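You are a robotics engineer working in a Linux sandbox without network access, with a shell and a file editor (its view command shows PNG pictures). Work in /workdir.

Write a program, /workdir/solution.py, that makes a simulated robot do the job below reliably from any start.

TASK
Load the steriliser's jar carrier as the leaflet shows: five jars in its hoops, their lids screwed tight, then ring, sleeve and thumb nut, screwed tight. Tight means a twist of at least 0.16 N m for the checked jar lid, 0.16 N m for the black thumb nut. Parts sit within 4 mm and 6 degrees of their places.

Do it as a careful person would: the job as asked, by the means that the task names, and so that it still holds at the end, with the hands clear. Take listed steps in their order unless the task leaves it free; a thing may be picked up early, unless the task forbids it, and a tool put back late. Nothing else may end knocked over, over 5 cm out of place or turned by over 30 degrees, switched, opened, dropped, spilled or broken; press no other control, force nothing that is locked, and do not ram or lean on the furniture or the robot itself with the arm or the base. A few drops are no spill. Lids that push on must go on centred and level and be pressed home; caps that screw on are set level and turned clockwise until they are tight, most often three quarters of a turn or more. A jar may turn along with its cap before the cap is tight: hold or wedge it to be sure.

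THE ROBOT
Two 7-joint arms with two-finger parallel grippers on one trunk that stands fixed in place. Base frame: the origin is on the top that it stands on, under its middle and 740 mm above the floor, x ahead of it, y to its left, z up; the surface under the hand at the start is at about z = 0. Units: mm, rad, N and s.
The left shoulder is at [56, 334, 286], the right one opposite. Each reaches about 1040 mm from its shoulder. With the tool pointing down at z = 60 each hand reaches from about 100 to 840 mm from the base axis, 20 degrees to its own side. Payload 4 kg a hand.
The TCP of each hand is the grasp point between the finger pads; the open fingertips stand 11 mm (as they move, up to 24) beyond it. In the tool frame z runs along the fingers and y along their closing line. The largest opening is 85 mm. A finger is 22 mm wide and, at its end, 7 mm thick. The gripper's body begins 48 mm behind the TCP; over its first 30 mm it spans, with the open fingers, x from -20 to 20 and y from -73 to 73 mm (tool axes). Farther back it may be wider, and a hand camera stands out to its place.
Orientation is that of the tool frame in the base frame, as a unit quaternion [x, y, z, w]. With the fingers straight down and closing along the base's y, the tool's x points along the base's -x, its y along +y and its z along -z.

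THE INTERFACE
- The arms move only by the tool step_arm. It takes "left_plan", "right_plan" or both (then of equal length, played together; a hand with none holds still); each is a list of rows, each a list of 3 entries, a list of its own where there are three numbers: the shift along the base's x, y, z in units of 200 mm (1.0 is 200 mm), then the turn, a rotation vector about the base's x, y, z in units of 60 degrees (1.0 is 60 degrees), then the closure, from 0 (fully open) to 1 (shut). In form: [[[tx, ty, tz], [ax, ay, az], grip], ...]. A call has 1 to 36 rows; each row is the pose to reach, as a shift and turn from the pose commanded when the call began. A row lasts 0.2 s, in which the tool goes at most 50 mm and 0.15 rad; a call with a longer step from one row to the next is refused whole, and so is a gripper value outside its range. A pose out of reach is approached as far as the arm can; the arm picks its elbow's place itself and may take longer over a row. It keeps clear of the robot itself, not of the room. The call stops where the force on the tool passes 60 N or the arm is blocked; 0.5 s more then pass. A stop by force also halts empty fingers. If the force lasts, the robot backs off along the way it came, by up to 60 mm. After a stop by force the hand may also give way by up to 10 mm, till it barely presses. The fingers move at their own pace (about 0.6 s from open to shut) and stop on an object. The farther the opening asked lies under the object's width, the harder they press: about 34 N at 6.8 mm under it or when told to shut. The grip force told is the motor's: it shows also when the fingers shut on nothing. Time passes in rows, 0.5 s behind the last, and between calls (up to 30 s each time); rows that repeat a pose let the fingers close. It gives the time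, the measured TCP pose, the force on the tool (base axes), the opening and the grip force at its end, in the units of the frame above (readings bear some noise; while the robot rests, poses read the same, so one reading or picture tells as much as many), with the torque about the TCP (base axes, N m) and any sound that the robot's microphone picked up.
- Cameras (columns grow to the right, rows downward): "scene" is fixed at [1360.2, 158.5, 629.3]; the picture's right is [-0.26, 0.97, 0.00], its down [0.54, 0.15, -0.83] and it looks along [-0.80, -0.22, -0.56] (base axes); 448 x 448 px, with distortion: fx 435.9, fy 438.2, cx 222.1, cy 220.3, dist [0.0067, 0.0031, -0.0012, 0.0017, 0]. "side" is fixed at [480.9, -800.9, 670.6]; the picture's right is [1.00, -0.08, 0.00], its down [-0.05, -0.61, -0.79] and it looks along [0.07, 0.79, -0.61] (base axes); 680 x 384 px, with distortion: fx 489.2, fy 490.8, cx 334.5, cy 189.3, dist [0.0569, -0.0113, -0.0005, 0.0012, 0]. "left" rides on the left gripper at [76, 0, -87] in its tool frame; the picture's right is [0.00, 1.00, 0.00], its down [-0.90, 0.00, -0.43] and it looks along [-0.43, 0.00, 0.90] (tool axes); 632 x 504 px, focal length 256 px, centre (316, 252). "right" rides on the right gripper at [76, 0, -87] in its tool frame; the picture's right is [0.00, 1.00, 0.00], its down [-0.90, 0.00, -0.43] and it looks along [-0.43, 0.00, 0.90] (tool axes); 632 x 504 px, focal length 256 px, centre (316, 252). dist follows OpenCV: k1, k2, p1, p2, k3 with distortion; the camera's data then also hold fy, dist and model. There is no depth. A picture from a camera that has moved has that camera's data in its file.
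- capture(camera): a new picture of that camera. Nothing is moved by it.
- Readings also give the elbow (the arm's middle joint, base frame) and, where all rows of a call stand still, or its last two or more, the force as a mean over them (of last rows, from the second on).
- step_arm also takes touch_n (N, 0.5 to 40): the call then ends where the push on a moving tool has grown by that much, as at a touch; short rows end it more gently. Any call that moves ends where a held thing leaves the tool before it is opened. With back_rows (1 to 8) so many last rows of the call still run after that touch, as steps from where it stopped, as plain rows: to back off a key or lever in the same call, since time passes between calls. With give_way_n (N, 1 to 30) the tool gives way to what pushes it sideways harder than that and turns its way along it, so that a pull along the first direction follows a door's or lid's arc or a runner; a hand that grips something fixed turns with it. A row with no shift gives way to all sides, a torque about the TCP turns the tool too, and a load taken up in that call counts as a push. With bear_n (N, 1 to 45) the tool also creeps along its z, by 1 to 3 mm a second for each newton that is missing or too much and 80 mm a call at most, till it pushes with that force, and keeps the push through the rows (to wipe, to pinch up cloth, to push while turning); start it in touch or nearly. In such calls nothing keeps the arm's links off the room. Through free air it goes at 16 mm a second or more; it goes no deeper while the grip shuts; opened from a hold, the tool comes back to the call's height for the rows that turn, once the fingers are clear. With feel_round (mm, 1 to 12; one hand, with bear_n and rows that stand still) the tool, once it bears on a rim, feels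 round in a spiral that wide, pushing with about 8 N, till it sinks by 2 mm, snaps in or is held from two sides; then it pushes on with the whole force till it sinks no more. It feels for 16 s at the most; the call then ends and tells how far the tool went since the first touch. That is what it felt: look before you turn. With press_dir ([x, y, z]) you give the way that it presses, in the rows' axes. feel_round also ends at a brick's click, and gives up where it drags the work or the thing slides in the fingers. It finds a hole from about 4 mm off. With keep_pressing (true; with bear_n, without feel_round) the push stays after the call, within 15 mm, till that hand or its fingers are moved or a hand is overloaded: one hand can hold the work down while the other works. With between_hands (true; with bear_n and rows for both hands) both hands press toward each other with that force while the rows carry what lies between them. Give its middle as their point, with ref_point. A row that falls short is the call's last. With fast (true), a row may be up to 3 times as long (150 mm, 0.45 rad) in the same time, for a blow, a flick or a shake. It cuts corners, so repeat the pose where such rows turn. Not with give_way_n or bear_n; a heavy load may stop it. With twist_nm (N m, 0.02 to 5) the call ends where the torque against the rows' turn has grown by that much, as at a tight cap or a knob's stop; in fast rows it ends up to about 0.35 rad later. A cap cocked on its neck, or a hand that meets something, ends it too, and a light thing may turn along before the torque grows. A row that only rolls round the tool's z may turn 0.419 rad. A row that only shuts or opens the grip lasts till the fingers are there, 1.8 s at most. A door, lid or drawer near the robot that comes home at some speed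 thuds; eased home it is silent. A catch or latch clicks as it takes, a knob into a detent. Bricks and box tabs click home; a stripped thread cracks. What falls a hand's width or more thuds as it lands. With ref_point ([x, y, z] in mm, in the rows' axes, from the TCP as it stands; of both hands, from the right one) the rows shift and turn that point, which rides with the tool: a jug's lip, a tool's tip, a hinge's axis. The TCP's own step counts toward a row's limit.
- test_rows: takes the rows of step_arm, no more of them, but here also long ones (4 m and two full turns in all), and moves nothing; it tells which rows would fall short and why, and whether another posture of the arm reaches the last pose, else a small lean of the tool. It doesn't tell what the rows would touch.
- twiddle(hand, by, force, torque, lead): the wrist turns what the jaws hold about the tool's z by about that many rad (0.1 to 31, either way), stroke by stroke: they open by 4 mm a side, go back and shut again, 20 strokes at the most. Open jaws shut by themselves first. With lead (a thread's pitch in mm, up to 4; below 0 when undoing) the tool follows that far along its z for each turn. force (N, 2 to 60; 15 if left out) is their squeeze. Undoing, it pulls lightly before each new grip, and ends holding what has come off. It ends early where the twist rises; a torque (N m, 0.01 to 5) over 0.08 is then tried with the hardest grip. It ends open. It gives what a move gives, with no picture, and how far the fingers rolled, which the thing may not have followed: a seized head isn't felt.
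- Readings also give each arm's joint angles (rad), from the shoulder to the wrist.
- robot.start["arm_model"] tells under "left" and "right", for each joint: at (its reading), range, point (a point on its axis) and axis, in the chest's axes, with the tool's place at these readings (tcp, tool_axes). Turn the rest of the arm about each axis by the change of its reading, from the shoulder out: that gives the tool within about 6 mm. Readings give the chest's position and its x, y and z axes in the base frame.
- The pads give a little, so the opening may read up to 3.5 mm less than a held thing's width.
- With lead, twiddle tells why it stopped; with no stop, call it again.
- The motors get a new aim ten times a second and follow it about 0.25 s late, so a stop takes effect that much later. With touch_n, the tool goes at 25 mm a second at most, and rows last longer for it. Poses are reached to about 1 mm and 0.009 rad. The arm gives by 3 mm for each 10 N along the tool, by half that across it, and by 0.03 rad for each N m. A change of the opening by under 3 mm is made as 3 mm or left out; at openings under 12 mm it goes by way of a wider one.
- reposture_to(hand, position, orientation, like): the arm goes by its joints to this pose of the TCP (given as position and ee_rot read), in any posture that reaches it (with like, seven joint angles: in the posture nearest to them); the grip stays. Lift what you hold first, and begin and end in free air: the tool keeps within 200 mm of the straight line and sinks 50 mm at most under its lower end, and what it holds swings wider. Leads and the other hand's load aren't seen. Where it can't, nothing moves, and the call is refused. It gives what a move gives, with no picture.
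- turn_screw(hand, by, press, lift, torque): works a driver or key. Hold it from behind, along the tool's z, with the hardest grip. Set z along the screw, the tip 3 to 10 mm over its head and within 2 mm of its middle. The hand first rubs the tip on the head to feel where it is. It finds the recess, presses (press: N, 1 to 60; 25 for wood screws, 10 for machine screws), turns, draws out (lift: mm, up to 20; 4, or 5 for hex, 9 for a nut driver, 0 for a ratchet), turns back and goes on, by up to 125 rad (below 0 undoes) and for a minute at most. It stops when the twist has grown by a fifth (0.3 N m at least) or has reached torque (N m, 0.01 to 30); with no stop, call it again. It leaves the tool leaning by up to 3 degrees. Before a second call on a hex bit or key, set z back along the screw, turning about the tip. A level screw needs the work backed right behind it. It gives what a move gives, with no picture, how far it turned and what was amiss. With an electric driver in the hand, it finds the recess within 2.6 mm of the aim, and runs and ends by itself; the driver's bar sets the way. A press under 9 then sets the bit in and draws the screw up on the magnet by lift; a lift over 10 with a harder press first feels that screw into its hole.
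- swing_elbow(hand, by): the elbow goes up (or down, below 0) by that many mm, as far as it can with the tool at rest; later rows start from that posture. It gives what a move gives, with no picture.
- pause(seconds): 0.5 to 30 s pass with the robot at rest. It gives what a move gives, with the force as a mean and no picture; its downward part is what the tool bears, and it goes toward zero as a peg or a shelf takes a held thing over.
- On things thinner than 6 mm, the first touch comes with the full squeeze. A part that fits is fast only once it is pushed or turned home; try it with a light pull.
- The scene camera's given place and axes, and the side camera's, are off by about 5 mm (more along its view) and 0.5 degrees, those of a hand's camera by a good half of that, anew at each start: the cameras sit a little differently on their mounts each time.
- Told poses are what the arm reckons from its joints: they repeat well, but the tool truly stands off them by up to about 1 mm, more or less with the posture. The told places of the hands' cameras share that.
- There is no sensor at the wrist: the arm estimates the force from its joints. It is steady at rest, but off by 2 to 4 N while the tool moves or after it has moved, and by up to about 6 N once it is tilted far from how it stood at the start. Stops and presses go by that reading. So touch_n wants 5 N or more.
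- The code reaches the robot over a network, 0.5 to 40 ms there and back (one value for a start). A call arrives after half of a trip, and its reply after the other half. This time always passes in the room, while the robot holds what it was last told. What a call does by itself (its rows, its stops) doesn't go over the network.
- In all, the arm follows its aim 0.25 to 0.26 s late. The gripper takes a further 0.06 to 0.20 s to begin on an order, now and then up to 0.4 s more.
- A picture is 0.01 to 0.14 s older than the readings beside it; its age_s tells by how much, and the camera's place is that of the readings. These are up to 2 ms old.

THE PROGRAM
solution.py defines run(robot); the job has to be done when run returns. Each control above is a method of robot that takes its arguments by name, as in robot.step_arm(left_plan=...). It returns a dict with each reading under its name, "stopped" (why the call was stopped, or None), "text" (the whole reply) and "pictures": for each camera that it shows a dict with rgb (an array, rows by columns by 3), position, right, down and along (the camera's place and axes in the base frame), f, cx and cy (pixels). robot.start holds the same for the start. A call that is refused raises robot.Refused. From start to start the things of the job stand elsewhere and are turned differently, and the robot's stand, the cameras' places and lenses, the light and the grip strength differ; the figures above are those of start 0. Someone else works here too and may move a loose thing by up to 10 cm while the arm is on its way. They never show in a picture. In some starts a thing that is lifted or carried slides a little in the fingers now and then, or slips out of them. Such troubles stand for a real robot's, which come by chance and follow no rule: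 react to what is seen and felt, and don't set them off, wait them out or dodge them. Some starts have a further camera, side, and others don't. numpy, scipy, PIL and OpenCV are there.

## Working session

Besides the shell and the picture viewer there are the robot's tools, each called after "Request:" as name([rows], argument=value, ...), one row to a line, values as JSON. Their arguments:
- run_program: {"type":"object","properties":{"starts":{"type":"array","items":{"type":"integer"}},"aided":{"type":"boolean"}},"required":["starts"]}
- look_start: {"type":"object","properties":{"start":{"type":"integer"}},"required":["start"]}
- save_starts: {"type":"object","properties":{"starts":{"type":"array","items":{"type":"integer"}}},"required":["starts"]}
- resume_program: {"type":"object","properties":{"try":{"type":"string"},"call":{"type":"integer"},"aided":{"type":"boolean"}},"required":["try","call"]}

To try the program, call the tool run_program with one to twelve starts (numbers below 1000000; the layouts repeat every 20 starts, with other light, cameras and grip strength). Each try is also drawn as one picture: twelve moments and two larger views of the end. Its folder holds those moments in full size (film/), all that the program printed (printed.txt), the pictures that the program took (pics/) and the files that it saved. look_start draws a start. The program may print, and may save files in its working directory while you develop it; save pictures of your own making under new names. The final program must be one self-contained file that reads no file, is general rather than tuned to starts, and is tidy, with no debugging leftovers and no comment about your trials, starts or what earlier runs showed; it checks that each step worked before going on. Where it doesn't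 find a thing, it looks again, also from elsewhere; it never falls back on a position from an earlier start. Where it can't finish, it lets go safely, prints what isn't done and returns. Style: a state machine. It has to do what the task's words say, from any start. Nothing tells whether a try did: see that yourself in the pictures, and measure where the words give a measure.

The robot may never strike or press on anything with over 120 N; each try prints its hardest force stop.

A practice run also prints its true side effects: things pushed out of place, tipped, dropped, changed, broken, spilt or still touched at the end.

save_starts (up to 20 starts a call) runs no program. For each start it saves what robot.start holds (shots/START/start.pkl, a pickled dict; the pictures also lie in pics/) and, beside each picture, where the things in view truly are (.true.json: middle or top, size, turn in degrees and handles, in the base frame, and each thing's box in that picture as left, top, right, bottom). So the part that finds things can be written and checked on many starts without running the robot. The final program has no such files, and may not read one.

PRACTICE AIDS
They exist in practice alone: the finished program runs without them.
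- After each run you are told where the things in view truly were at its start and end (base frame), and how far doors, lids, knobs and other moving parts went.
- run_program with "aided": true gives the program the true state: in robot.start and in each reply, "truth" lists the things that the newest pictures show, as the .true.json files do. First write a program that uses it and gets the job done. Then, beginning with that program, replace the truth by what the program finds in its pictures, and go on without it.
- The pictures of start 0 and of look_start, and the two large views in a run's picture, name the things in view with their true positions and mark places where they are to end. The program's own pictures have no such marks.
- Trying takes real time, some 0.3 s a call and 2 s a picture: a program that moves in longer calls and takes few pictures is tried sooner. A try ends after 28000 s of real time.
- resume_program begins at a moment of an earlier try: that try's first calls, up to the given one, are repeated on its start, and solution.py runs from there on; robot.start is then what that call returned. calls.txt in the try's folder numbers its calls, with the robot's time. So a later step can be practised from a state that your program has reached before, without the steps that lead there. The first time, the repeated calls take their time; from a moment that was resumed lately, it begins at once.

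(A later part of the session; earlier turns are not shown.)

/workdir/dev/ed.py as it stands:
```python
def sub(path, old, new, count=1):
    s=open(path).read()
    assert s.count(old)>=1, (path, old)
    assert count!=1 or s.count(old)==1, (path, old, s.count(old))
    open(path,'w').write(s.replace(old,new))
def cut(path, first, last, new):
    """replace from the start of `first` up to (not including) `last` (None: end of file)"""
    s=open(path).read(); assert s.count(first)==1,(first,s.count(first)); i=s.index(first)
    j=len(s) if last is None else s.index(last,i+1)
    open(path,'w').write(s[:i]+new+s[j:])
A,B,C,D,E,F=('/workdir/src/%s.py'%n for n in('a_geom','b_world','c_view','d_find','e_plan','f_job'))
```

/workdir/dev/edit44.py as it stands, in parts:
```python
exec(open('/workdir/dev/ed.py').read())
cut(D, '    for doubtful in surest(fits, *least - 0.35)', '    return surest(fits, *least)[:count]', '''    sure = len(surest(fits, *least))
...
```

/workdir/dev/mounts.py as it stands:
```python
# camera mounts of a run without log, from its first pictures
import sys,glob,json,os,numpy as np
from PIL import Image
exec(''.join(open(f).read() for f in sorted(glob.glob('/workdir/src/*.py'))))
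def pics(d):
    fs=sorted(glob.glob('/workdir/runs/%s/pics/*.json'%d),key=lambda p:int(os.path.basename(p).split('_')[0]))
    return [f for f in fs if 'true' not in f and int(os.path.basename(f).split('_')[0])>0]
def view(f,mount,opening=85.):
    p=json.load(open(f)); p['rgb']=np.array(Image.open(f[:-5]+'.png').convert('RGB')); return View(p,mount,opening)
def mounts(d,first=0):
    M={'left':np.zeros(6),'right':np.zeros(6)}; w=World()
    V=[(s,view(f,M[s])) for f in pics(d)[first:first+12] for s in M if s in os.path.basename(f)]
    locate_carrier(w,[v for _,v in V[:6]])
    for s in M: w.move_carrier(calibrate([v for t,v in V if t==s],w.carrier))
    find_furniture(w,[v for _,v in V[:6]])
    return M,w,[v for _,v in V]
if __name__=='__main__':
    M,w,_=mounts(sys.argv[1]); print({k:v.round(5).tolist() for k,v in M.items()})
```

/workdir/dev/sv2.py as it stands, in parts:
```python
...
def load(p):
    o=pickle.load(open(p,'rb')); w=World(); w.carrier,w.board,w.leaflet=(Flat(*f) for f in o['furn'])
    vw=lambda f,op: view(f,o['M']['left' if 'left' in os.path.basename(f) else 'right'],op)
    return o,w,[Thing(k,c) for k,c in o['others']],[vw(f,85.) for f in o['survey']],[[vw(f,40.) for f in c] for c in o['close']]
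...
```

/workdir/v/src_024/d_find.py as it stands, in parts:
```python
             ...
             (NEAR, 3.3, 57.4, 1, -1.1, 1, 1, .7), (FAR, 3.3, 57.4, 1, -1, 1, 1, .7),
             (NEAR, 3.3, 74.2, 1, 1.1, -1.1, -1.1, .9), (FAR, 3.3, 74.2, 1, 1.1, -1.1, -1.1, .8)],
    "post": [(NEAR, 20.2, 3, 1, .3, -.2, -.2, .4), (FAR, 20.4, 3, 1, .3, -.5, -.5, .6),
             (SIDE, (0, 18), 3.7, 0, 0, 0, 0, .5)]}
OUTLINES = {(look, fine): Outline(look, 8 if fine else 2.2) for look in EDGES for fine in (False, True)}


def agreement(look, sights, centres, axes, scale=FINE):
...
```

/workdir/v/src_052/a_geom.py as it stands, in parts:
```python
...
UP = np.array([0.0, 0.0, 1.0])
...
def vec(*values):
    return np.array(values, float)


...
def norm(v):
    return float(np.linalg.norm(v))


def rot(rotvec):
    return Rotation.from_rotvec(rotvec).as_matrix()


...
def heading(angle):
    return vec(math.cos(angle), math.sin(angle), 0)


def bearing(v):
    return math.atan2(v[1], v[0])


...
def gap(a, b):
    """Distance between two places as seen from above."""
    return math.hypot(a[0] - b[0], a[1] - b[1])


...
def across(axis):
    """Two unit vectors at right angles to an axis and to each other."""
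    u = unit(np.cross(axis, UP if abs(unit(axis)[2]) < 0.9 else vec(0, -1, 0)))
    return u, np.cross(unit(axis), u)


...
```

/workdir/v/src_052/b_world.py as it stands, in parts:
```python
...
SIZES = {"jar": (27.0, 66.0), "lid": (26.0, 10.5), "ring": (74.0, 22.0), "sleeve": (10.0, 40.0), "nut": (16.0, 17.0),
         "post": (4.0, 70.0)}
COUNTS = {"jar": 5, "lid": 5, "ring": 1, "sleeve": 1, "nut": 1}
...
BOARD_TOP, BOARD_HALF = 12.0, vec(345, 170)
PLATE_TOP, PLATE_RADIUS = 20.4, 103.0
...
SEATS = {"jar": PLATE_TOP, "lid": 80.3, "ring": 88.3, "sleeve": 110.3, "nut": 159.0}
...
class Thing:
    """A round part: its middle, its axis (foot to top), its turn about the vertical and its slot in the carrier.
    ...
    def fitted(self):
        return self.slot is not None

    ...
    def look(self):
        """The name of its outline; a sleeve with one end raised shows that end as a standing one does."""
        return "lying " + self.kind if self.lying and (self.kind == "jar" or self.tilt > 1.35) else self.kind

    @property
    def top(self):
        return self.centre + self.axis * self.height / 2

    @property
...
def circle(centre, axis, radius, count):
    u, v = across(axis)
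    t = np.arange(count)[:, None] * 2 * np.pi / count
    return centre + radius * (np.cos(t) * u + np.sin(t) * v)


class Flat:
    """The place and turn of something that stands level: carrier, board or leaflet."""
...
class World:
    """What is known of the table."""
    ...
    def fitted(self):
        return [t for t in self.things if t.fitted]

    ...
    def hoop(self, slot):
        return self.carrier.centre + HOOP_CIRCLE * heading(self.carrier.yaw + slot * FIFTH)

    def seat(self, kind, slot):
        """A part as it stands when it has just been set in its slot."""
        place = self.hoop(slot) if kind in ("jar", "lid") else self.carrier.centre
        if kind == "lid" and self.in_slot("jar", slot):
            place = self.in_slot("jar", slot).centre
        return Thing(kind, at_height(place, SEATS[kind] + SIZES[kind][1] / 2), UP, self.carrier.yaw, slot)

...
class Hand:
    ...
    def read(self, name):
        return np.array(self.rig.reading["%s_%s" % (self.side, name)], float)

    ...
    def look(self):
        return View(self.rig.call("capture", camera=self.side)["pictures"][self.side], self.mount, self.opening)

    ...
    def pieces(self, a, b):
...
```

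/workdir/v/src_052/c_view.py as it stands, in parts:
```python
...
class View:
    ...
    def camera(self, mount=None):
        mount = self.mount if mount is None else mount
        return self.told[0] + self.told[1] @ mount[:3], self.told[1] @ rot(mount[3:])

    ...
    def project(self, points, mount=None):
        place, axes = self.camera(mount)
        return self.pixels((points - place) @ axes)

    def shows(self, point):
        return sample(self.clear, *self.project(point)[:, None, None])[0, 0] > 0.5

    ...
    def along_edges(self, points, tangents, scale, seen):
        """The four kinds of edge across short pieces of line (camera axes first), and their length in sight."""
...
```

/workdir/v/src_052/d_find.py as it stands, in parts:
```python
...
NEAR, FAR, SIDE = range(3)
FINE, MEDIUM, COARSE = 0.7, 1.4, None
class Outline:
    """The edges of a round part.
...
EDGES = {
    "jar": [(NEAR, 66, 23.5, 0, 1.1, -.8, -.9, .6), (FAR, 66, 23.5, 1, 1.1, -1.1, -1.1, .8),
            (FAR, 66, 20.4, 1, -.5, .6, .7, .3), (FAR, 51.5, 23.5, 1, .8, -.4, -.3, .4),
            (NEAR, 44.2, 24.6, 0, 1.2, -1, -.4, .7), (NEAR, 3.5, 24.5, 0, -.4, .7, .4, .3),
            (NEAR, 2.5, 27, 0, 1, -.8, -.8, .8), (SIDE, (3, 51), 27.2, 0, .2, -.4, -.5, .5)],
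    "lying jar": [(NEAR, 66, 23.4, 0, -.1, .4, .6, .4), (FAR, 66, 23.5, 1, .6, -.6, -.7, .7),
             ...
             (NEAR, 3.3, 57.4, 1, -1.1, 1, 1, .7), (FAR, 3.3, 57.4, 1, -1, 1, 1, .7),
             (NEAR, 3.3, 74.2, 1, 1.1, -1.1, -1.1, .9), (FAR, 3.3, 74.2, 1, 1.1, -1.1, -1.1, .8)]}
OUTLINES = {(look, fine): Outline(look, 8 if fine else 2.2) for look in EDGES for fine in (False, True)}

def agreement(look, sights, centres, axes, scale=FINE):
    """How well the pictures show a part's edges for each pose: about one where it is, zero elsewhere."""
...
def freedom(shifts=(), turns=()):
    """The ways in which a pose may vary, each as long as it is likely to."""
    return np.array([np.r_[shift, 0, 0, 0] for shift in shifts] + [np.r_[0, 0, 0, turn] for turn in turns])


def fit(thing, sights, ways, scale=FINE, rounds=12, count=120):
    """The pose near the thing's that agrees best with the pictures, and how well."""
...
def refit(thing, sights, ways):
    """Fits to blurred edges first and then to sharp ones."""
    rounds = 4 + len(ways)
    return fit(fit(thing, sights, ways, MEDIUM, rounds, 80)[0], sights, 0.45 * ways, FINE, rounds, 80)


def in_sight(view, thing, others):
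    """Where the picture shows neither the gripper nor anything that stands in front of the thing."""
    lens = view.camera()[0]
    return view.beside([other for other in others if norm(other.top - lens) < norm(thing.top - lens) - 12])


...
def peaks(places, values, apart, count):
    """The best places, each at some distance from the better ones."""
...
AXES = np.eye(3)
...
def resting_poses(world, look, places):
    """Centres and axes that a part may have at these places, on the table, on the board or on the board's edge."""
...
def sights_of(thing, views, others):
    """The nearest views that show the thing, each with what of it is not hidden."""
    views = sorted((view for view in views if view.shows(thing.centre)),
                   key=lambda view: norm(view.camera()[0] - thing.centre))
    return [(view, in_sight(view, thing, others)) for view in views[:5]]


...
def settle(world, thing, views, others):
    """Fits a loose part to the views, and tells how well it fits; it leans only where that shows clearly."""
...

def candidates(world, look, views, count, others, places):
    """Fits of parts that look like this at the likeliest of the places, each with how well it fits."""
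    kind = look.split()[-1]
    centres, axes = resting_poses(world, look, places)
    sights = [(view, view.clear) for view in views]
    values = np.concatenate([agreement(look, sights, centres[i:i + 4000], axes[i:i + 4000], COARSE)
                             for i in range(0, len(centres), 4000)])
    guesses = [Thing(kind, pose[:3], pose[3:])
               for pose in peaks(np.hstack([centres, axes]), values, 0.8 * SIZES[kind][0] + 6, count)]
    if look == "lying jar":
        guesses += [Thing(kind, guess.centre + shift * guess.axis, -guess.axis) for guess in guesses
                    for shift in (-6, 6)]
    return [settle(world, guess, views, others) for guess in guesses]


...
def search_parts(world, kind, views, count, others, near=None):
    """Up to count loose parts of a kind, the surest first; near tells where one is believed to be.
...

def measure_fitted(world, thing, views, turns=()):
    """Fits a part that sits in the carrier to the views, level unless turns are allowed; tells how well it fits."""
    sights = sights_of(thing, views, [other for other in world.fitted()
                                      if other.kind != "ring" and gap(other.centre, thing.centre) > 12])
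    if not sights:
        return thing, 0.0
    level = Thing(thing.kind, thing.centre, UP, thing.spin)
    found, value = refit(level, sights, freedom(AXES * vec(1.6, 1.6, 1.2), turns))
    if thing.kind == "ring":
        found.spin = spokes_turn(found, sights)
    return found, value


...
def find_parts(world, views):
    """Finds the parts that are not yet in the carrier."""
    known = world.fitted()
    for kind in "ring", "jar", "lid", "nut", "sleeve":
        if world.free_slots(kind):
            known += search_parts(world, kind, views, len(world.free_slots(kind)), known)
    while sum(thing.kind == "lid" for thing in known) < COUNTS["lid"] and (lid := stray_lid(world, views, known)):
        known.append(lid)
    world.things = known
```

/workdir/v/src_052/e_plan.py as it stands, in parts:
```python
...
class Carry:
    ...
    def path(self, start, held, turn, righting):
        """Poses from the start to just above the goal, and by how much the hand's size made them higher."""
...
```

View /workdir/v/t.png

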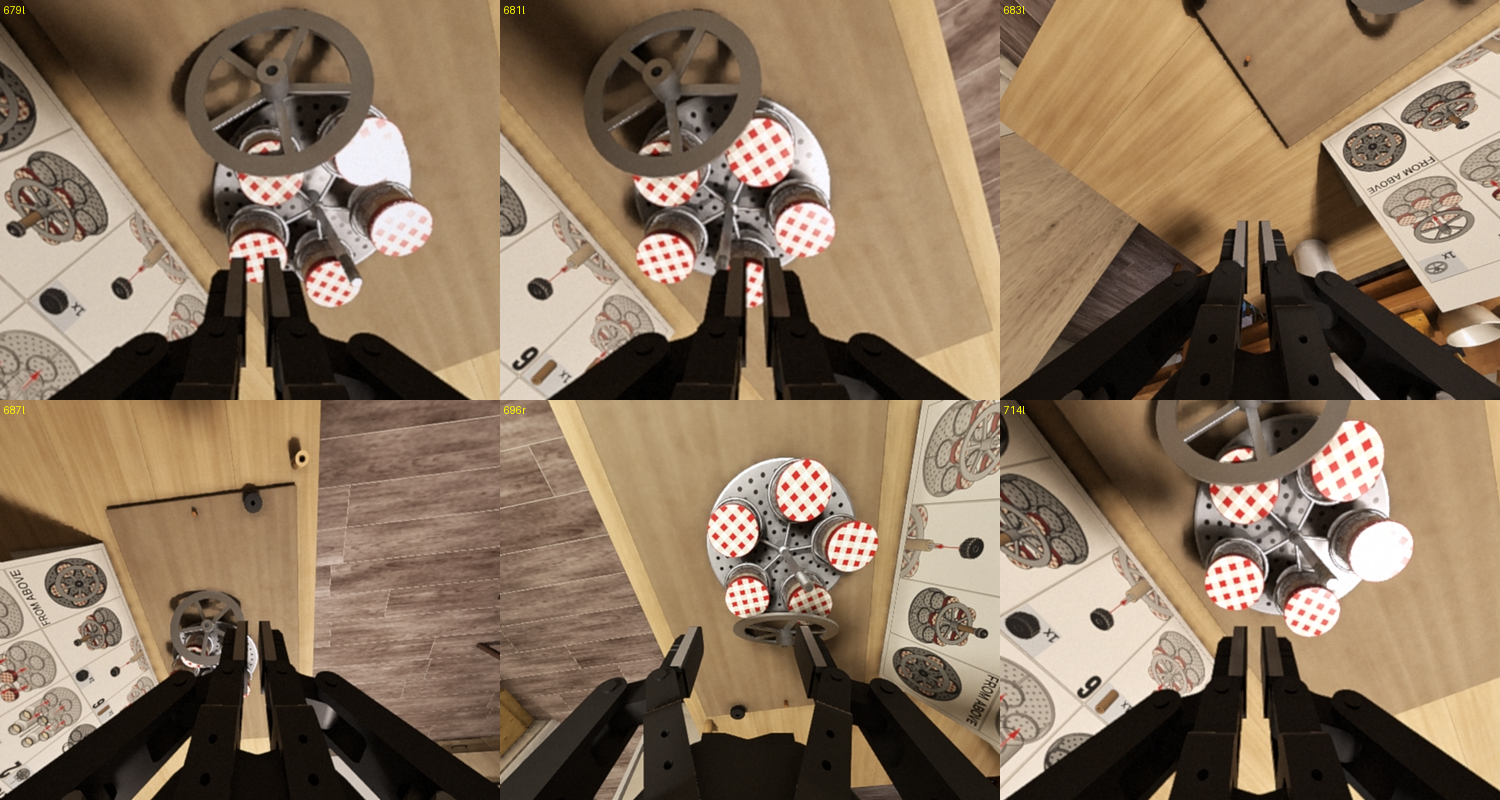

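```bash
cd /workdir && sed -n '/^class View/,/^def /p' src/c_view.py | sed -n '/def edges/,$p' | head -70; cat > dev/lr.py <<'EOF'
import sys,time,pickle
exec(open('/workdir/dev/mounts.py').read().split("if __name__")[0])
Thing.__repr__=lambda self:"%s at (%.1f, %.1f, %.1f), tilted %.0f deg to %.0f" % (self.kind, *self.centre, math.degrees(self.tilt),math.degrees(bearing(self.axis)))
d='057_start335'
try: M,w=pickle.load(open('/tmp/lr.pkl','rb'))
except Exception:
    M,w,_=mounts(d)
    for j in [(542,-84),(469,-185),(421,-124),(468,-61),(542,-161)]:
        slot=min(range(5),key=lambda k:gap(w.hoop(k),vec(*j,0)))
        w.things+=[Thing('jar',(*j,53.4),slot=slot),Thing('lid',(*j,83.05),slot=slot)]
    pickle.dump((M,w),open('/tmp/lr.pkl','wb'))
def V(names):
    return [view('/workdir/runs/%s/pics/%03d_%s.json'%(d,int(n[:-1]),'left' if n[-1]=='l' else 'right'),M['left' if n[-1]=='l' else 'right'],14. if n[-1]=='l' else 63.) for n in names.split()]
SETS=[V('679l 681l 683l 685l 687l 690r 692r 694r 696r 698r'),V('701r 703r 705r 708l 710l 712l 714l 716l'),V('718l 720l 722l 726r 728r 730r 732r 734r')]
if __name__=='__main__':
  for views in SETS:
    t=time.time(); print('search',search_parts(w,'ring',views,1,w.fitted()),round(time.time()-t,1))
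    g=Thing('ring',(502,-3,66),rot(0.7*np.cross(UP,heading(1.6)))@UP)
    print('  from truth',settle(w,g,views,w.fitted()))
EOF
python3 dev/lr.py
```

```text
    def edges(self, scale):
        """Slopes of light, redness and yellowness, and the run of edges, relative to the contrast round about."""
        scale = scale or (1.4 if self.told[0][2] > 295 else 2.8)
        if scale not in self.edge_maps:
            red, green, blue = np.moveaxis(blur(self.rgb, scale), -1, 0)
            light = (red + green + blue) / 3
            slopes = [np.gradient(layer)[::-1] for layer in (light, (red - green) / (light + 25),
                                                             (green - blue) / (light + 25))]
            slopes[0] = [slope / (light + 25) for slope in slopes[0]]
            maps, faint = [], (0.012 / scale) ** 2
            for x, y in slopes:
                contrast = np.sqrt(blur(x * x + y * y, 2.5 * scale) + faint)
                maps += [x / contrast, y / contrast]
            x, y = np.moveaxis(slopes, 1, 0)
            contrast = blur((x * x + y * y).sum(0), 2.5 * scale) + 3 * faint
            maps += [(x * x - y * y).sum(0) / contrast / 2, (x * y).sum(0) / contrast]
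            self.edge_maps[scale] = np.dstack(maps[:4]), np.dstack(maps[4:])
        return self.edge_maps[scale]

    def redness(self):
        """How thickly the lids' red lies round each pixel."""
        red, green, blue = np.moveaxis(blur(self.rgb, 1), -1, 0)
        plainly = (red - 2 * green + blue > 0.12 * (red + green + blue) + 8).astype(np.float32)
        return blur(cv2.morphologyEx(plainly, cv2.MORPH_CLOSE, np.ones((11, 11))), 8)

    def along_edges(self, points, tangents, scale, seen):
        """The four kinds of edge across short pieces of line (camera axes first), and their length in sight."""
        depth = np.maximum(points[2], 20)
        x, y = points[0] / depth, points[1] / depth
        nx, ny = tangents[1] - y * tangents[2], x * tangents[2] - tangents[0]
        length = np.sqrt(nx * nx + ny * ny) + 1e-6
        nx, ny = nx / length, ny / length
        u, v = x * self.focal + self.middle[0], y * self.focal + self.middle[1]
        a, b = (sample(maps, u, v) for maps in self.edges(scale))
        found = (a[..., 0] * nx + a[..., 1] * ny, a[..., 2] * nx + a[..., 3] * ny, b[..., 0] * nx + b[..., 1] * ny,
                 b[..., 2] * (nx * nx - ny * ny) + b[..., 3] * 2 * nx * ny)
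        return found, sample(seen, u, v) * length * self.focal / depth * (points[2] > 20)

    def from_above(self, centre, half, step, hiding):
        """Brightness and validity of the picture, laid out on a level square."""
        offsets = np.arange(-half, half + step / 2, step)
        places = centre + np.stack(np.meshgrid(offsets, offsets, [0.0]), -1)[:, :, 0]
        u, v = np.moveaxis(self.project(places), -1, 0)
        return sample(self.rgb, u, v).mean(-1), sample(self.beside(hiding), u, v)


def climb(score, start, spread, rounds=14, count=160, seed=0):
search [] 1.0
  from truth (ring at (502.5, -5.9, 65.1), tilted 38 deg to 72, 0.2632528584354053)
search [] 0.7
  from truth (ring at (502.3, -3.3, 66.7), tilted 39 deg to 76, 0.38840461894987466)
search [] 0.6
  from truth (ring at (501.9, -5.2, 64.7), tilted 39 deg to 75, 0.5151570683861326)
```

```bash
cd /workdir && cat > dev/lr2.py <<'EOF'
exec(open('/workdir/dev/lr.py').read().split("if __name__=='__main__':\n  for")[0])
allv=sum(SETS,[])
g=Thing('ring',(502.3,-3.3,66.7),rot(0.68*np.cross(UP,heading(1.32)))@UP)
S=[(v,v.clear) for v in allv if v.shows(g.centre)]
for i in range(3): g,val=refit(g,S,freedom(AXES*1.3,np.array(across(g.axis))*0.04)); print(g,val)
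o=OUTLINES['ring',True]
for k,views in enumerate(SETS):
  print('set',k,'sights',agreement('ring',sights_of(g,views,w.fitted()),g.centre[None],g.axis[None]),'coarse',agreement('ring',sights_of(g,views,w.fitted()),g.centre[None],g.axis[None],COARSE))
  for v in views:
    if not v.shows(g.centre): continue
    found,length=v.along_edges(*o.pieces(v,g.centre[None],g.axis[None]),FINE,v.clear)
    num=[float(((e*length)@wt)[0]) for e,wt in zip(found,o.weights)]; den=[float((length@wt**2)[0])+1 for wt in o.weights]
    print('   ',v.camera()[0].round(),'len %.0f'%length.sum(),'clear %.2f'%agreement('ring',[(v,v.clear)],g.centre[None],g.axis[None])[0],'in_sight %.2f'%agreement('ring',[(v,in_sight(v,g,w.fitted()))],g.centre[None],g.axis[None])[0],np.round(np.array(num)/den,2))
pickle.dump(g,open('/tmp/ring.pkl','wb'))
EOF
python3 dev/lr2.py
```

```text
ring at (501.8, -5.2, 64.7), tilted 39 deg to 76 0.3678840447199915
ring at (501.8, -5.1, 64.6), tilted 39 deg to 76 0.36843015682472047
ring at (501.8, -5.2, 64.6), tilted 39 deg to 76 0.3685731993204893
set 0 sights [0.23989385] coarse [0.30691737]
    [487.   6. 324.] len 929 clear 0.13 in_sight 0.13 [-0.07  0.22  0.14  0.37]
    [560. -35. 324.] len 898 clear 0.16 in_sight 0.18 [-0.03  0.27  0.18  0.34]
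    [536. 391. 387.] len 537 clear 0.56 in_sight 0.56 [0.51 0.59 0.56 0.61]
    [609. 203. 404.] len 370 clear 0.48 in_sight 0.48 [0.24 0.59 0.57 0.63]
    [ 516. -274.  400.] len 558 clear 0.47 in_sight 0.46 [0.42 0.49 0.56 0.43]
    [ 572. -303.  396.] len 489 clear 0.46 in_sight 0.43 [0.41 0.53 0.52 0.37]
    [ 506. -130.  411.] len 514 clear 0.24 in_sight 0.33 [-0.09  0.42  0.35  0.36]
    [ 521. -185.  306.] len 493 clear 0.31 in_sight 0.34 [0.25 0.33 0.32 0.37]
    [ 438. -170.  306.] len 499 clear 0.36 in_sight 0.42 [0.26 0.45 0.43 0.28]
set 1 sights [0.37737099] coarse [0.43967165]
    [ 576. -264.  399.] len 663 clear 0.35 in_sight 0.39 [0.26 0.41 0.42 0.34]
    [ 557. -294.  395.] len 630 clear 0.49 in_sight 0.45 [0.46 0.52 0.51 0.49]
    [ 509. -195.  412.] len 454 clear 0.22 in_sight 0.32 [-0.11  0.39  0.37  0.31]
    [476. 259. 393.] len 454 clear 0.57 in_sight 0.57 [0.52 0.61 0.55 0.72]
    [598. 371. 387.] len 580 clear 0.53 in_sight 0.53 [0.43 0.58 0.53 0.67]
    [563. 153. 405.] len 576 clear 0.37 in_sight 0.37 [0.15 0.49 0.4  0.54]
    [475. -56. 299.] len 894 clear 0.18 in_sight 0.26 [0.04 0.24 0.2  0.32]
    [548. -98. 300.] len 863 clear 0.35 in_sight 0.39 [0.34 0.37 0.31 0.43]
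set 2 sights [0.50481329] coarse [0.60369782]
    [541. 305. 393.] len 696 clear 0.54 in_sight 0.54 [0.34 0.63 0.63 0.66]
    [530. 321. 387.] len 748 clear 0.56 in_sight 0.56 [0.46 0.69 0.52 0.65]
    [636. 147. 404.] len 435 clear 0.46 in_sight 0.46 [0.16 0.62 0.58 0.63]
    [ 557. -325.  400.] len 437 clear 0.37 in_sight 0.36 [0.22 0.47 0.49 0.32]
    [ 504. -323.  396.] len 392 clear 0.26 in_sight 0.26 [0.11 0.33 0.33 0.34]
    [ 465. -204.  411.] len 429 clear 0.29 in_sight 0.39 [0.06 0.4  0.42 0.33]
    [ 426. -149.  306.] len 570 clear 0.34 in_sight 0.45 [0.23 0.41 0.46 0.23]
```

```bash
cd /workdir && cat > dev/lr3.py <<'EOF'
exec(open('/workdir/dev/lr.py').read().split("if __name__=='__main__':\n  for")[0])
g0=pickle.load(open('/tmp/ring.pkl','rb'))
def best(vs):
    S=[(v,v.clear) for v in vs]; res=[]
    rng=np.random.default_rng(0)
    for i in range(8):
        g=Thing('ring',g0.centre+rng.normal(size=3)*3,rot(rng.normal(size=3)*0.06)@g0.axis)
        g,_=fit(g,S,freedom(AXES*3,np.array(across(g.axis))*0.07),COARSE,8,100)
        res.append(refit(g,S,freedom(AXES*1.3,np.array(across(g.axis))*0.04)))
    return max(res,key=lambda r:r[1])
a=best(SETS[0][:2]); print('first two',a); print('rest of set0',best(SETS[0][2:])); b=best(SETS[1]); print('set1',b); print('set2',best(SETS[2]))
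ims=[]
for v,g in (SETS[0][0],a[0]),(SETS[0][1],a[0]),(SETS[1][6],b[0]):
    im=cv2.resize(np.clip(v.rgb,0,255).astype(np.uint8),None,fx=3,fy=3,interpolation=cv2.INTER_CUBIC)
    for z,r in (22.3,4),(22,11),(3.3,57.4),(3.3,74.2):
        for p in v.project(circle(g.foot+g.axis*z,g.axis,r,40)): cv2.circle(im,tuple(int(x) for x in (p+.5)*3),1,(0,255,0),-1)
    c=(v.project(g.centre[None])[0]*3).astype(int); x,y=max(c[0]-260,0),max(c[1]-260,0); ims.append(im[y:y+520,x:x+520])
Image.fromarray(np.hstack(ims)).save('/workdir/v/t.png')
EOF
python3 dev/lr3.py
```

```text
first two (ring at (502.5, -6.0, 68.0), tilted 38 deg to 73, 0.21537769905940865)
rest of set0 (ring at (501.5, -5.0, 64.4), tilted 39 deg to 75, 0.41599063902875655)
set1 (ring at (501.8, -5.3, 64.7), tilted 39 deg to 76, 0.3694078411850931)
set2 (ring at (501.9, -5.2, 64.6), tilted 39 deg to 76, 0.4256956832196515)
```

View /workdir/v/t.png

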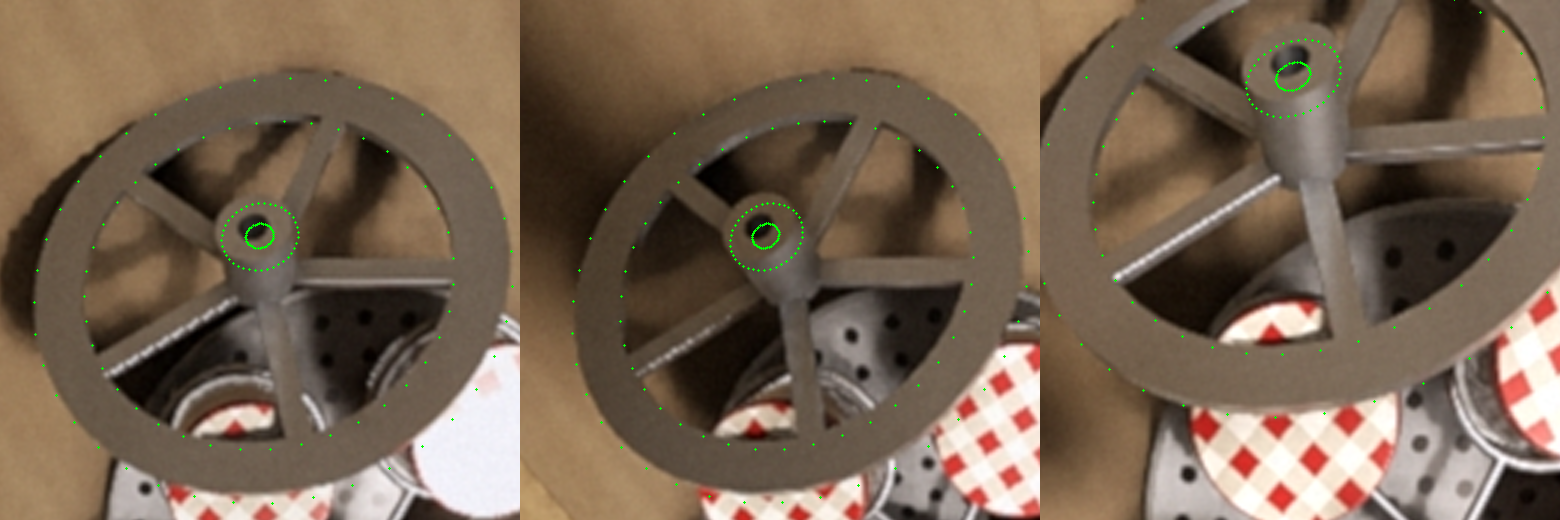

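```bash
cd /workdir && grep -h "measure_fitted ring" runs/04*/log.txt runs/03*/log.txt 2>/dev/null | grep -o " v[0-9.]*" | tr -d ' v' | sort -n | awk '{a[NR]=$1} END{print NR, a[1], a[int(NR*.05)], a[int(NR*.25)], a[int(NR/2)], a[int(NR*.75)], a[NR]}'; cat > dev/lr4.py <<'EOF'
exec(open('/workdir/dev/lr.py').read().split("if __name__=='__main__':\n  for")[0])
g0=pickle.load(open('/tmp/ring.pkl','rb'))
def best(vs):
    S=[(v,v.clear) for v in vs]; res=[]
    rng=np.random.default_rng(0)
    for i in range(6):
        g=Thing('ring',g0.centre+rng.normal(size=3)*3,rot(rng.normal(size=3)*0.06)@g0.axis)
        g,_=fit(g,S,freedom(AXES*3,np.array(across(g.axis))*0.07),COARSE,8,100)
        res.append(refit(g,S,freedom(AXES*1.3,np.array(across(g.axis))*0.04)))
    return max(res,key=lambda r:r[1]),[round(r[1],2) for r in res]
EDGES['ring']=[(NEAR, 22.3, 4, 1, -1.2, 0, 0, .8), (FAR, 22.3, 4, 1, -1.2, 0, 0, .8),
             (NEAR, 22, 11, 1, 0, 0, 0, .4), (FAR, 22, 11.3, 1, 0, 0, 0, .5),
             (NEAR, 3.3, 57.4, 1, 0,0,0, .7), (FAR, 3.3, 57.4, 1, 0,0,0, .7),
             (NEAR, 3.3, 74.2, 1, 0,0,0, .8), (FAR, 3.3, 74.2, 1, 0,0,0, .8)]
for fine in False,True: OUTLINES['ring',fine]=Outline('ring',8 if fine else 2.2)
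a=best(SETS[0][:2]); print('first two',a); print('rest of set0',best(SETS[0][2:])); b=best(SETS[1]); print('set1',b); print('set2',best(SETS[2]))
g=b[0][0]; o=OUTLINES['ring',True]
for v in sum(SETS,[]):
    if not v.shows(g.centre): continue
    found,length=v.along_edges(*o.pieces(v,g.centre[None],g.axis[None]),FINE,v.clear); r=o.table[1]
    print(v.camera()[0].round(),'fine %.2f coarse %.2f'%tuple(agreement('ring',[(v,v.clear)],g.centre[None],g.axis[None],s)[0] for s in (FINE,COARSE)),[np.round([float((e[0]*length[0])[m].sum()/(length[0][m].sum()+1)) for e in found],1).tolist() for m in (abs(r-57)<2,r>70)])
EOF
python3 dev/lr4.py
```

```text
455 0.00 0.13 0.44 0.52 0.60 0.85
first two ((ring at (502.3, -3.2, 65.9), tilted 39 deg to 75, 0.7795532678912286), [0.78, 0.78, 0.78, 0.78, 0.78, 0.78])
rest of set0 ((ring at (502.6, -3.2, 67.4), tilted 40 deg to 76, 0.5905008340075656), [0.59, 0.59, 0.59, 0.59, 0.59, 0.59])
set1 ((ring at (502.3, -3.1, 67.1), tilted 40 deg to 76, 0.6514296734292458), [0.65, 0.65, 0.65, 0.65, 0.65, 0.65])
set2 ((ring at (502.5, -3.0, 66.8), tilted 40 deg to 76, 0.5998298101755968), [0.6, 0.59, 0.6, 0.6, 0.6, 0.6])
[487.   6. 324.] fine 0.75 coarse 0.99 [[-0.5, 0.2, 0.0, 0.3], [-0.7, -0.3, -0.2, 0.7]]
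[560. -35. 324.] fine 0.71 coarse 0.96 [[-0.4, 0.2, -0.1, 0.3], [-0.7, -0.4, -0.2, 0.6]]
[536. 391. 387.] fine 0.59 coarse 0.75 [[-0.9, 0.7, 0.6, 0.5], [0.3, -0.7, -0.6, 0.5]]
[609. 203. 404.] fine 0.67 coarse 0.56 [[-0.3, 0.5, 0.4, 0.4], [0.2, -0.8, -0.9, 0.6]]
[ 516. -274.  400.] fine 0.45 coarse 0.47 [[-0.0, -0.0, -0.1, 0.2], [-0.9, 0.2, 0.2, 0.6]]
[ 572. -303.  396.] fine 0.36 coarse 0.44 [[-0.5, -0.2, -0.3, 0.3], [-0.2, -0.0, 0.1, 0.3]]
[ 506. -130.  411.] fine 0.65 coarse 0.71 [[-0.3, 0.2, 0.1, 0.4], [-1.0, -0.2, -0.1, 0.7]]
[ 521. -185.  306.] fine 0.62 coarse 0.65 [[-0.6, 0.1, -0.0, 0.4], [-0.8, 0.1, 0.2, 0.6]]
[ 438. -170.  306.] fine 0.40 coarse 0.35 [[-0.3, 0.0, -0.1, 0.2], [-0.7, 0.0, 0.1, 0.4]]
[ 576. -264.  399.] fine 0.51 coarse 0.51 [[-0.2, -0.1, -0.1, 0.2], [-0.8, -0.1, 0.0, 0.6]]
[ 557. -294.  395.] fine 0.45 coarse 0.39 [[-0.5, -0.2, -0.4, 0.3], [-0.2, 0.0, 0.2, 0.4]]
[ 509. -195.  412.] fine 0.57 coarse 0.64 [[-0.1, 0.2, 0.0, 0.3], [-1.2, -0.1, -0.0, 0.7]]
[476. 259. 393.] fine 0.74 coarse 1.00 [[-0.8, 0.8, 0.7, 0.7], [0.3, -0.6, -0.6, 0.6]]
[598. 371. 387.] fine 0.68 coarse 0.79 [[-0.9, 0.6, 0.6, 0.5], [0.3, -0.7, -0.7, 0.5]]
[563. 153. 405.] fine 0.49 coarse 0.53 [[-0.4, 0.4, 0.3, 0.3], [-0.1, -0.6, -0.5, 0.5]]
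[475. -56. 299.] fine 0.73 coarse 0.76 [[-0.5, 0.4, 0.2, 0.5], [-0.2, -0.5, -0.3, 0.6]]
[548. -98. 300.] fine 0.67 coarse 0.78 [[-0.5, 0.0, -0.2, 0.3], [-0.1, -0.3, -0.0, 0.6]]
[541. 305. 393.] fine 0.61 coarse 0.96 [[-0.6, 0.6, 0.7, 0.4], [0.2, -0.8, -0.8, 0.7]]
[530. 321. 387.] fine 0.62 coarse 0.84 [[-0.6, 0.6, 0.5, 0.5], [0.4, -0.7, -0.6, 0.6]]
[636. 147. 404.] fine 0.70 coarse 0.54 [[-0.3, 0.6, 0.5, 0.4], [-0.1, -0.8, -0.8, 0.6]]
[ 557. -325.  400.] fine 0.32 coarse 0.39 [[-0.2, -0.4, -0.4, 0.2], [-0.7, -0.0, -0.1, 0.4]]
[ 504. -323.  396.] fine 0.29 coarse 0.32 [[-0.3, -0.4, -0.5, 0.2], [-0.4, -0.2, -0.2, 0.3]]
[ 465. -204.  411.] fine 0.52 coarse 0.46 [[-0.2, 0.1, -0.0, 0.3], [-0.8, -0.2, -0.0, 0.6]]
[ 426. -149.  306.] fine 0.54 coarse 0.50 [[-0.2, 0.2, 0.1, 0.3], [-0.8, -0.0, -0.0, 0.6]]
```

```bash
cd /workdir && cat > dev/lr5.py <<'EOF'
exec(open('/workdir/dev/mounts.py').read().split("if __name__")[0])
FREE=[(NEAR, 22.3, 4, 1, -1.2, 0, 0, .8), (FAR, 22.3, 4, 1, -1.2, 0, 0, .8),
             (NEAR, 22, 11, 1, 0, 0, 0, .4), (FAR, 22, 11.3, 1, 0, 0, 0, .4),
             (NEAR, 3.3, 57.4, 1, 0,0,0, .5), (FAR, 3.3, 57.4, 1, 0,0,0, .5),
             (NEAR, 3.3, 74.2, 1, 0,0,0, .7), (FAR, 3.3, 74.2, 1, 0,0,0, .7)]
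OLD={f:OUTLINES['ring',f] for f in (False,True)}
EDGES['ring']=FREE; NEW={f:Outline('ring',8 if f else 2.2) for f in (False,True)}
def use(o):
    for f in o: OUTLINES['ring',f]=o[f]
res={'on':[],'off':[]}
runs=[os.path.dirname(p) for p in sorted(glob.glob('/workdir/runs/*/rec.json'))]
for d in runs[::-1]:
    R=json.load(open(d+'/rec.json')); P=pics(os.path.basename(d))
    if len(P)!=len(R) or not R or 'mounts' not in R[-1] or 'screwed' not in (R[-1]['things'] or [{}])[0]: continue
    for i in range(len(R)-1):
        a,b=R[i],R[i+1]
        if a['state']!='inspect' or b['state']!='inspect' or b['n']-a['n']!=2: continue
        tr={t['k']:t for t in a['truth']}
        if 'carrier' not in tr or sum(t['kind']=='lid' and t['slot'] is not None for t in a['things'])<5: continue
        on='ring' in tr and tr['ring']['centre'][2]>80
        if not on and len(res['off'])>=25 or on and len(res['on'])>=70: continue
        w=World(); w.carrier=Flat(*a['carrier'])
        w.things=[Thing(t['kind'],t['centre'],t['axis'],t['spin'],t['slot']) for t in a['things']]
        V=[view(P[k],np.array(R[k]['mounts'][R[k]['cam']]),R[k]['opening']) for k in (i,i+1)]
        row=[]
        for o in OLD,NEW:
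            use(o); f,v=measure_fitted(w,w.seat('ring',0),V)
            row+=[v,*(f.centre-(vec(*tr['ring']['centre'][:2],99.3) if on else f.centre))]
        res['on' if on else 'off'].append(row)
np.set_printoptions(precision=2,suppress=True)
for k,r in res.items():
    r=np.array(r); print(k,len(r))
    for n,s in ('old',r[:,:4]),('new',r[:,4:]): print('  ',n,'value',np.percentile(s[:,0],[0,10,50,90,100]),'mean err',s[:,1:].mean(0),'sd',s[:,1:].std(0),'max xy',np.hypot(s[:,1],s[:,2]).max().round(1))
EOF
time python3 dev/lr5.py
```

```text
on 70
   old value [0.3  0.4  0.53 0.65 0.83] mean err [-0.54 -0.77  0.37] sd [0.76 0.74 0.45] max xy 2.7
   new value [0.44 0.52 0.64 0.79 1.01] mean err [-0.56 -0.82 -0.27] sd [0.78 0.75 0.57] max xy 2.7
off 25
   old value [0.01 0.03 0.06 0.09 0.1 ] mean err [0. 0. 0.] sd [0. 0. 0.] max xy 0.0
   new value [-0.    0.02  0.05  0.09  0.13] mean err [0. 0. 0.] sd [0. 0. 0.] max xy 0.0
real	0m12.623s
user	0m11.184s
sys	0m1.324s
```

```bash
cd /workdir && cat > dev/edit45.py <<'EOF'
exec(open('/workdir/dev/ed.py').read())
sub(B, '''        """The name of its outline; a sleeve with one end raised shows that end as a standing one does."""
''', '''        """The name of its outline; a sleeve with one end raised shows that end as a standing one does.

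        Off the board the shiny ring may be lighter or darker than what is behind it.
        """
        if self.kind == "ring" and self.centre[2] > BOARD_TOP + self.height:
            return "raised ring"
''')
sub(D, '''(FAR, 3.3, 74.2, 1, 1.1, -1.1, -1.1, .8)]}
''', '''(FAR, 3.3, 74.2, 1, 1.1, -1.1, -1.1, .8)],
    "raised ring": [(NEAR, 22.3, 4, 1, -1.2, 0, 0, .8), (FAR, 22.3, 4, 1, -1.2, 0, 0, .8),
                    (NEAR, 22, 11, 1, 0, 0, 0, .4), (FAR, 22, 11.3, 1, 0, 0, 0, .4),
                    (NEAR, 3.3, 57.4, 1, 0, 0, 0, .5), (FAR, 3.3, 57.4, 1, 0, 0, 0, .5),
                    (NEAR, 3.3, 74.2, 1, 0, 0, 0, .7), (FAR, 3.3, 74.2, 1, 0, 0, 0, .7)]}
''')
cut(D, 'def candidates(world, look', '    if look == "lying jar":', '''def likeliest(look, views, centres, axes, count):
    """Of many poses, those in which the views best show a part that looks like this."""
    kind, sights = look.split()[-1], [(view, view.clear) for view in views]
    values = np.concatenate([agreement(look, sights, centres[i:i + 4000], axes[i:i + 4000], COARSE)
                             for i in range(0, len(centres), 4000)])
    return [Thing(kind, pose[:3], pose[3:])
            for pose in peaks(np.hstack([centres, axes]), values, 0.8 * SIZES[kind][0] + 6, count)]


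def candidates(world, look, views, count, others, places):
    """Fits of parts that look like this at the likeliest of the places, each with how well it fits."""
    guesses = likeliest(look, views, *resting_poses(world, look, places), count)
''')
sub(D, '''        guesses += [Thing(kind, guess.centre + shift * guess.axis, -guess.axis) for guess in guesses''',
       '''        guesses += [Thing("jar", guess.centre + shift * guess.axis, -guess.axis) for guess in guesses''')
sub(D, '''def measure_fitted(''', '''def stray_ring(world, views, others):
    """The ring where it lies on the jars or leans against them from the board; or None."""
    (radius, height), steps = SIZES["ring"], np.arange(-180, 181, 4.0)
    places = np.stack(np.meshgrid(steps, steps, [0.0]), -1).reshape(-1, 3)
    away = np.linalg.norm(places, axis=1)
    on_top = places[away < PLATE_RADIUS] + UP * (SEATS["ring"] + height / 2)
    poses = [(on_top, np.tile(UP, (len(on_top), 1)))]
    for tilt, skew in itertools.product(np.arange(0.45, 1.4, 0.1), np.arange(-0.6, 0.61, 0.15)):
        beside = (away > radius) & (away < PLATE_RADIUS + radius * math.cos(tilt))
        out = places[beside] / away[beside, None] @ rot(skew * UP)
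        poses.append((places[beside] + UP * (BOARD_TOP + radius * math.sin(tilt) + height / 2 * math.cos(tilt)),
                      math.cos(tilt) * UP + math.sin(tilt) * out))
    centres, axes = (np.vstack(column) for column in zip(*poses))
    guesses = likeliest("raised ring", views, world.carrier.centre + centres, axes, 3)
    ring, value = max((settle(world, guess, views, others) for guess in guesses), key=lambda result: result[1])
    return ring if value > 0.4 else None


def measure_fitted(''')
cut(D, '    while sum(thing.kind == "lid" for thing in known)', '    world.things = known', '''    for kind, stray in ("lid", stray_lid), ("ring", stray_ring):
        while sum(thing.kind == kind for thing in known) < COUNTS[kind] and (found := stray(world, views, known)):
            known.append(found)
''')
EOF
python3 dev/edit45.py; awk 'length>120' src/*.py; cat > dev/lr6.py <<'EOF'
exec(open('/workdir/dev/lr.py').read().split("if __name__=='__main__':\n  for")[0])
_s=settle
def settle(*a):
    r=_s(*a); print('    ',a[1],'->',r); return r
for views in SETS:
    t=time.time(); print(stray_ring(w,views,w.fitted()),round(time.time()-t,1))
EOF
python3 dev/lr6.py; head -c 1500 dev/drops.py; echo; head -c 1200 dev/slip.py
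```

```text
     ring at (503.6, -3.0, 65.5), tilted 37 deg to 74 -> (ring at (502.4, -2.9, 66.4), tilted 40 deg to 76, 0.810346529215086)
     ring at (363.6, -143.0, 85.7), tilted 72 deg to -179 -> (ring at (366.6, -147.0, 85.2), tilted 74 deg to -180, 1.000746382271605)
     ring at (355.6, -75.0, 78.6), tilted 54 deg to 177 -> (ring at (355.4, -74.3, 75.2), tilted 56 deg to 179, 0.5665910846282391)
ring at (366.6, -147.0, 85.2), tilted 74 deg to -180 7.3
     ring at (367.6, -123.0, 85.7), tilted 72 deg to 180 -> (ring at (373.0, -130.5, 84.5), tilted 69 deg to -180, 0.896719277085082)
     ring at (407.6, -175.0, 86.6), tilted 77 deg to -147 -> (ring at (408.1, -171.2, 87.8), tilted 78 deg to -151, 0.4236380546185959)
     ring at (359.6, -55.0, 78.6), tilted 54 deg to 178 -> (ring at (357.2, -57.2, 79.6), tilted 56 deg to 179, 0.5840807093787671)
ring at (373.0, -130.5, 84.5), tilted 69 deg to -180 6.3
     ring at (399.6, -63.0, 86.6), tilted 77 deg to 171 -> (ring at (401.6, -61.2, 87.3), tilted 80 deg to 167, 0.20843973110368078)
     ring at (503.6, -3.0, 65.5), tilted 37 deg to 74 -> (ring at (502.5, -2.9, 67.0), tilted 40 deg to 76, 0.7576679406383051)
     ring at (355.6, -167.0, 78.6), tilted 54 deg to -179 -> (ring at (348.7, -165.9, 74.0), tilted 59 deg to 179, 0.6066873985728222)
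ring at (502.5, -2.9, 67.0), tilted 40 deg to 76 6.5
import sys,re,glob
for d in sorted(glob.glob('runs/0[23]*_start*/log.txt')):
    if int(d[5:8])<24: continue
    kind=None
    for l in open(d):
        m=re.search(r'STATE fetch \w+ (\w+)',l)
        if m: kind=m.group(1)
        m=re.search(r'STATE (\w+)',l)
        if m: st=m.group(1)
        if 'left the tool' in l and '#' in l:
            z=re.search(r'\[(\S+) (\S+) (\S+)\]',l).group(3); print(d[5:-8],kind,st,z,end=' | ')
        if 'TROUBLE insert' in l: print(d[5:-8],kind,'*'+l.split('the '+kind)[-1].strip()[:14],end=' | ')

import json,re,sys,glob,math
for d in sorted(glob.glob('runs/02[3-9]_*')+glob.glob('runs/03*_*')):
    try: L=open(d+'/log.txt').read().split('\n')
    except: continue
    kind=None
    for i,l in enumerate(L):
        if 'STATE fetch' in l: kind=l.split()[4]
        if 'left the tool' in l and 'TROUBLE' not in l:
            n=int(re.search(r'#(\d+)',l).group(1)); p=[float(x) for x in re.search(r'\[(.*?)\]',l).group(1).split()]
            try: R=json.load(open(d+'/rec.json'))
            except Exception:
                s=open(d+'/rec.json').read(); s=s[:s.rfind(', {"things"')]+']'; R=json.loads(s)
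            before=[r for r in R if r['n']<n]; after=[r for r in R if r['n']>n][:8]
            old=[t for r in before[-12:] for t in r['truth'] if t['k']==kind]
            new={}
            for r in after:
                for t in r['truth']:
                    if t['k']==kind and all(math.dist(t['centre'],o['centre'])>4 for o in old): new[tuple(round(x) for x in t['centre'])]=(t['tilt'],t['foot_top_z'])
            c=before[-1]['carrier']
            print(d[5:],kind,p,'gap to carrier %.0f'%math.dist(p[:2],c[:2]),[(k,v,'r%.0f'%math.dist(k[:2],c[:2])) for k,v in new.items()])
```

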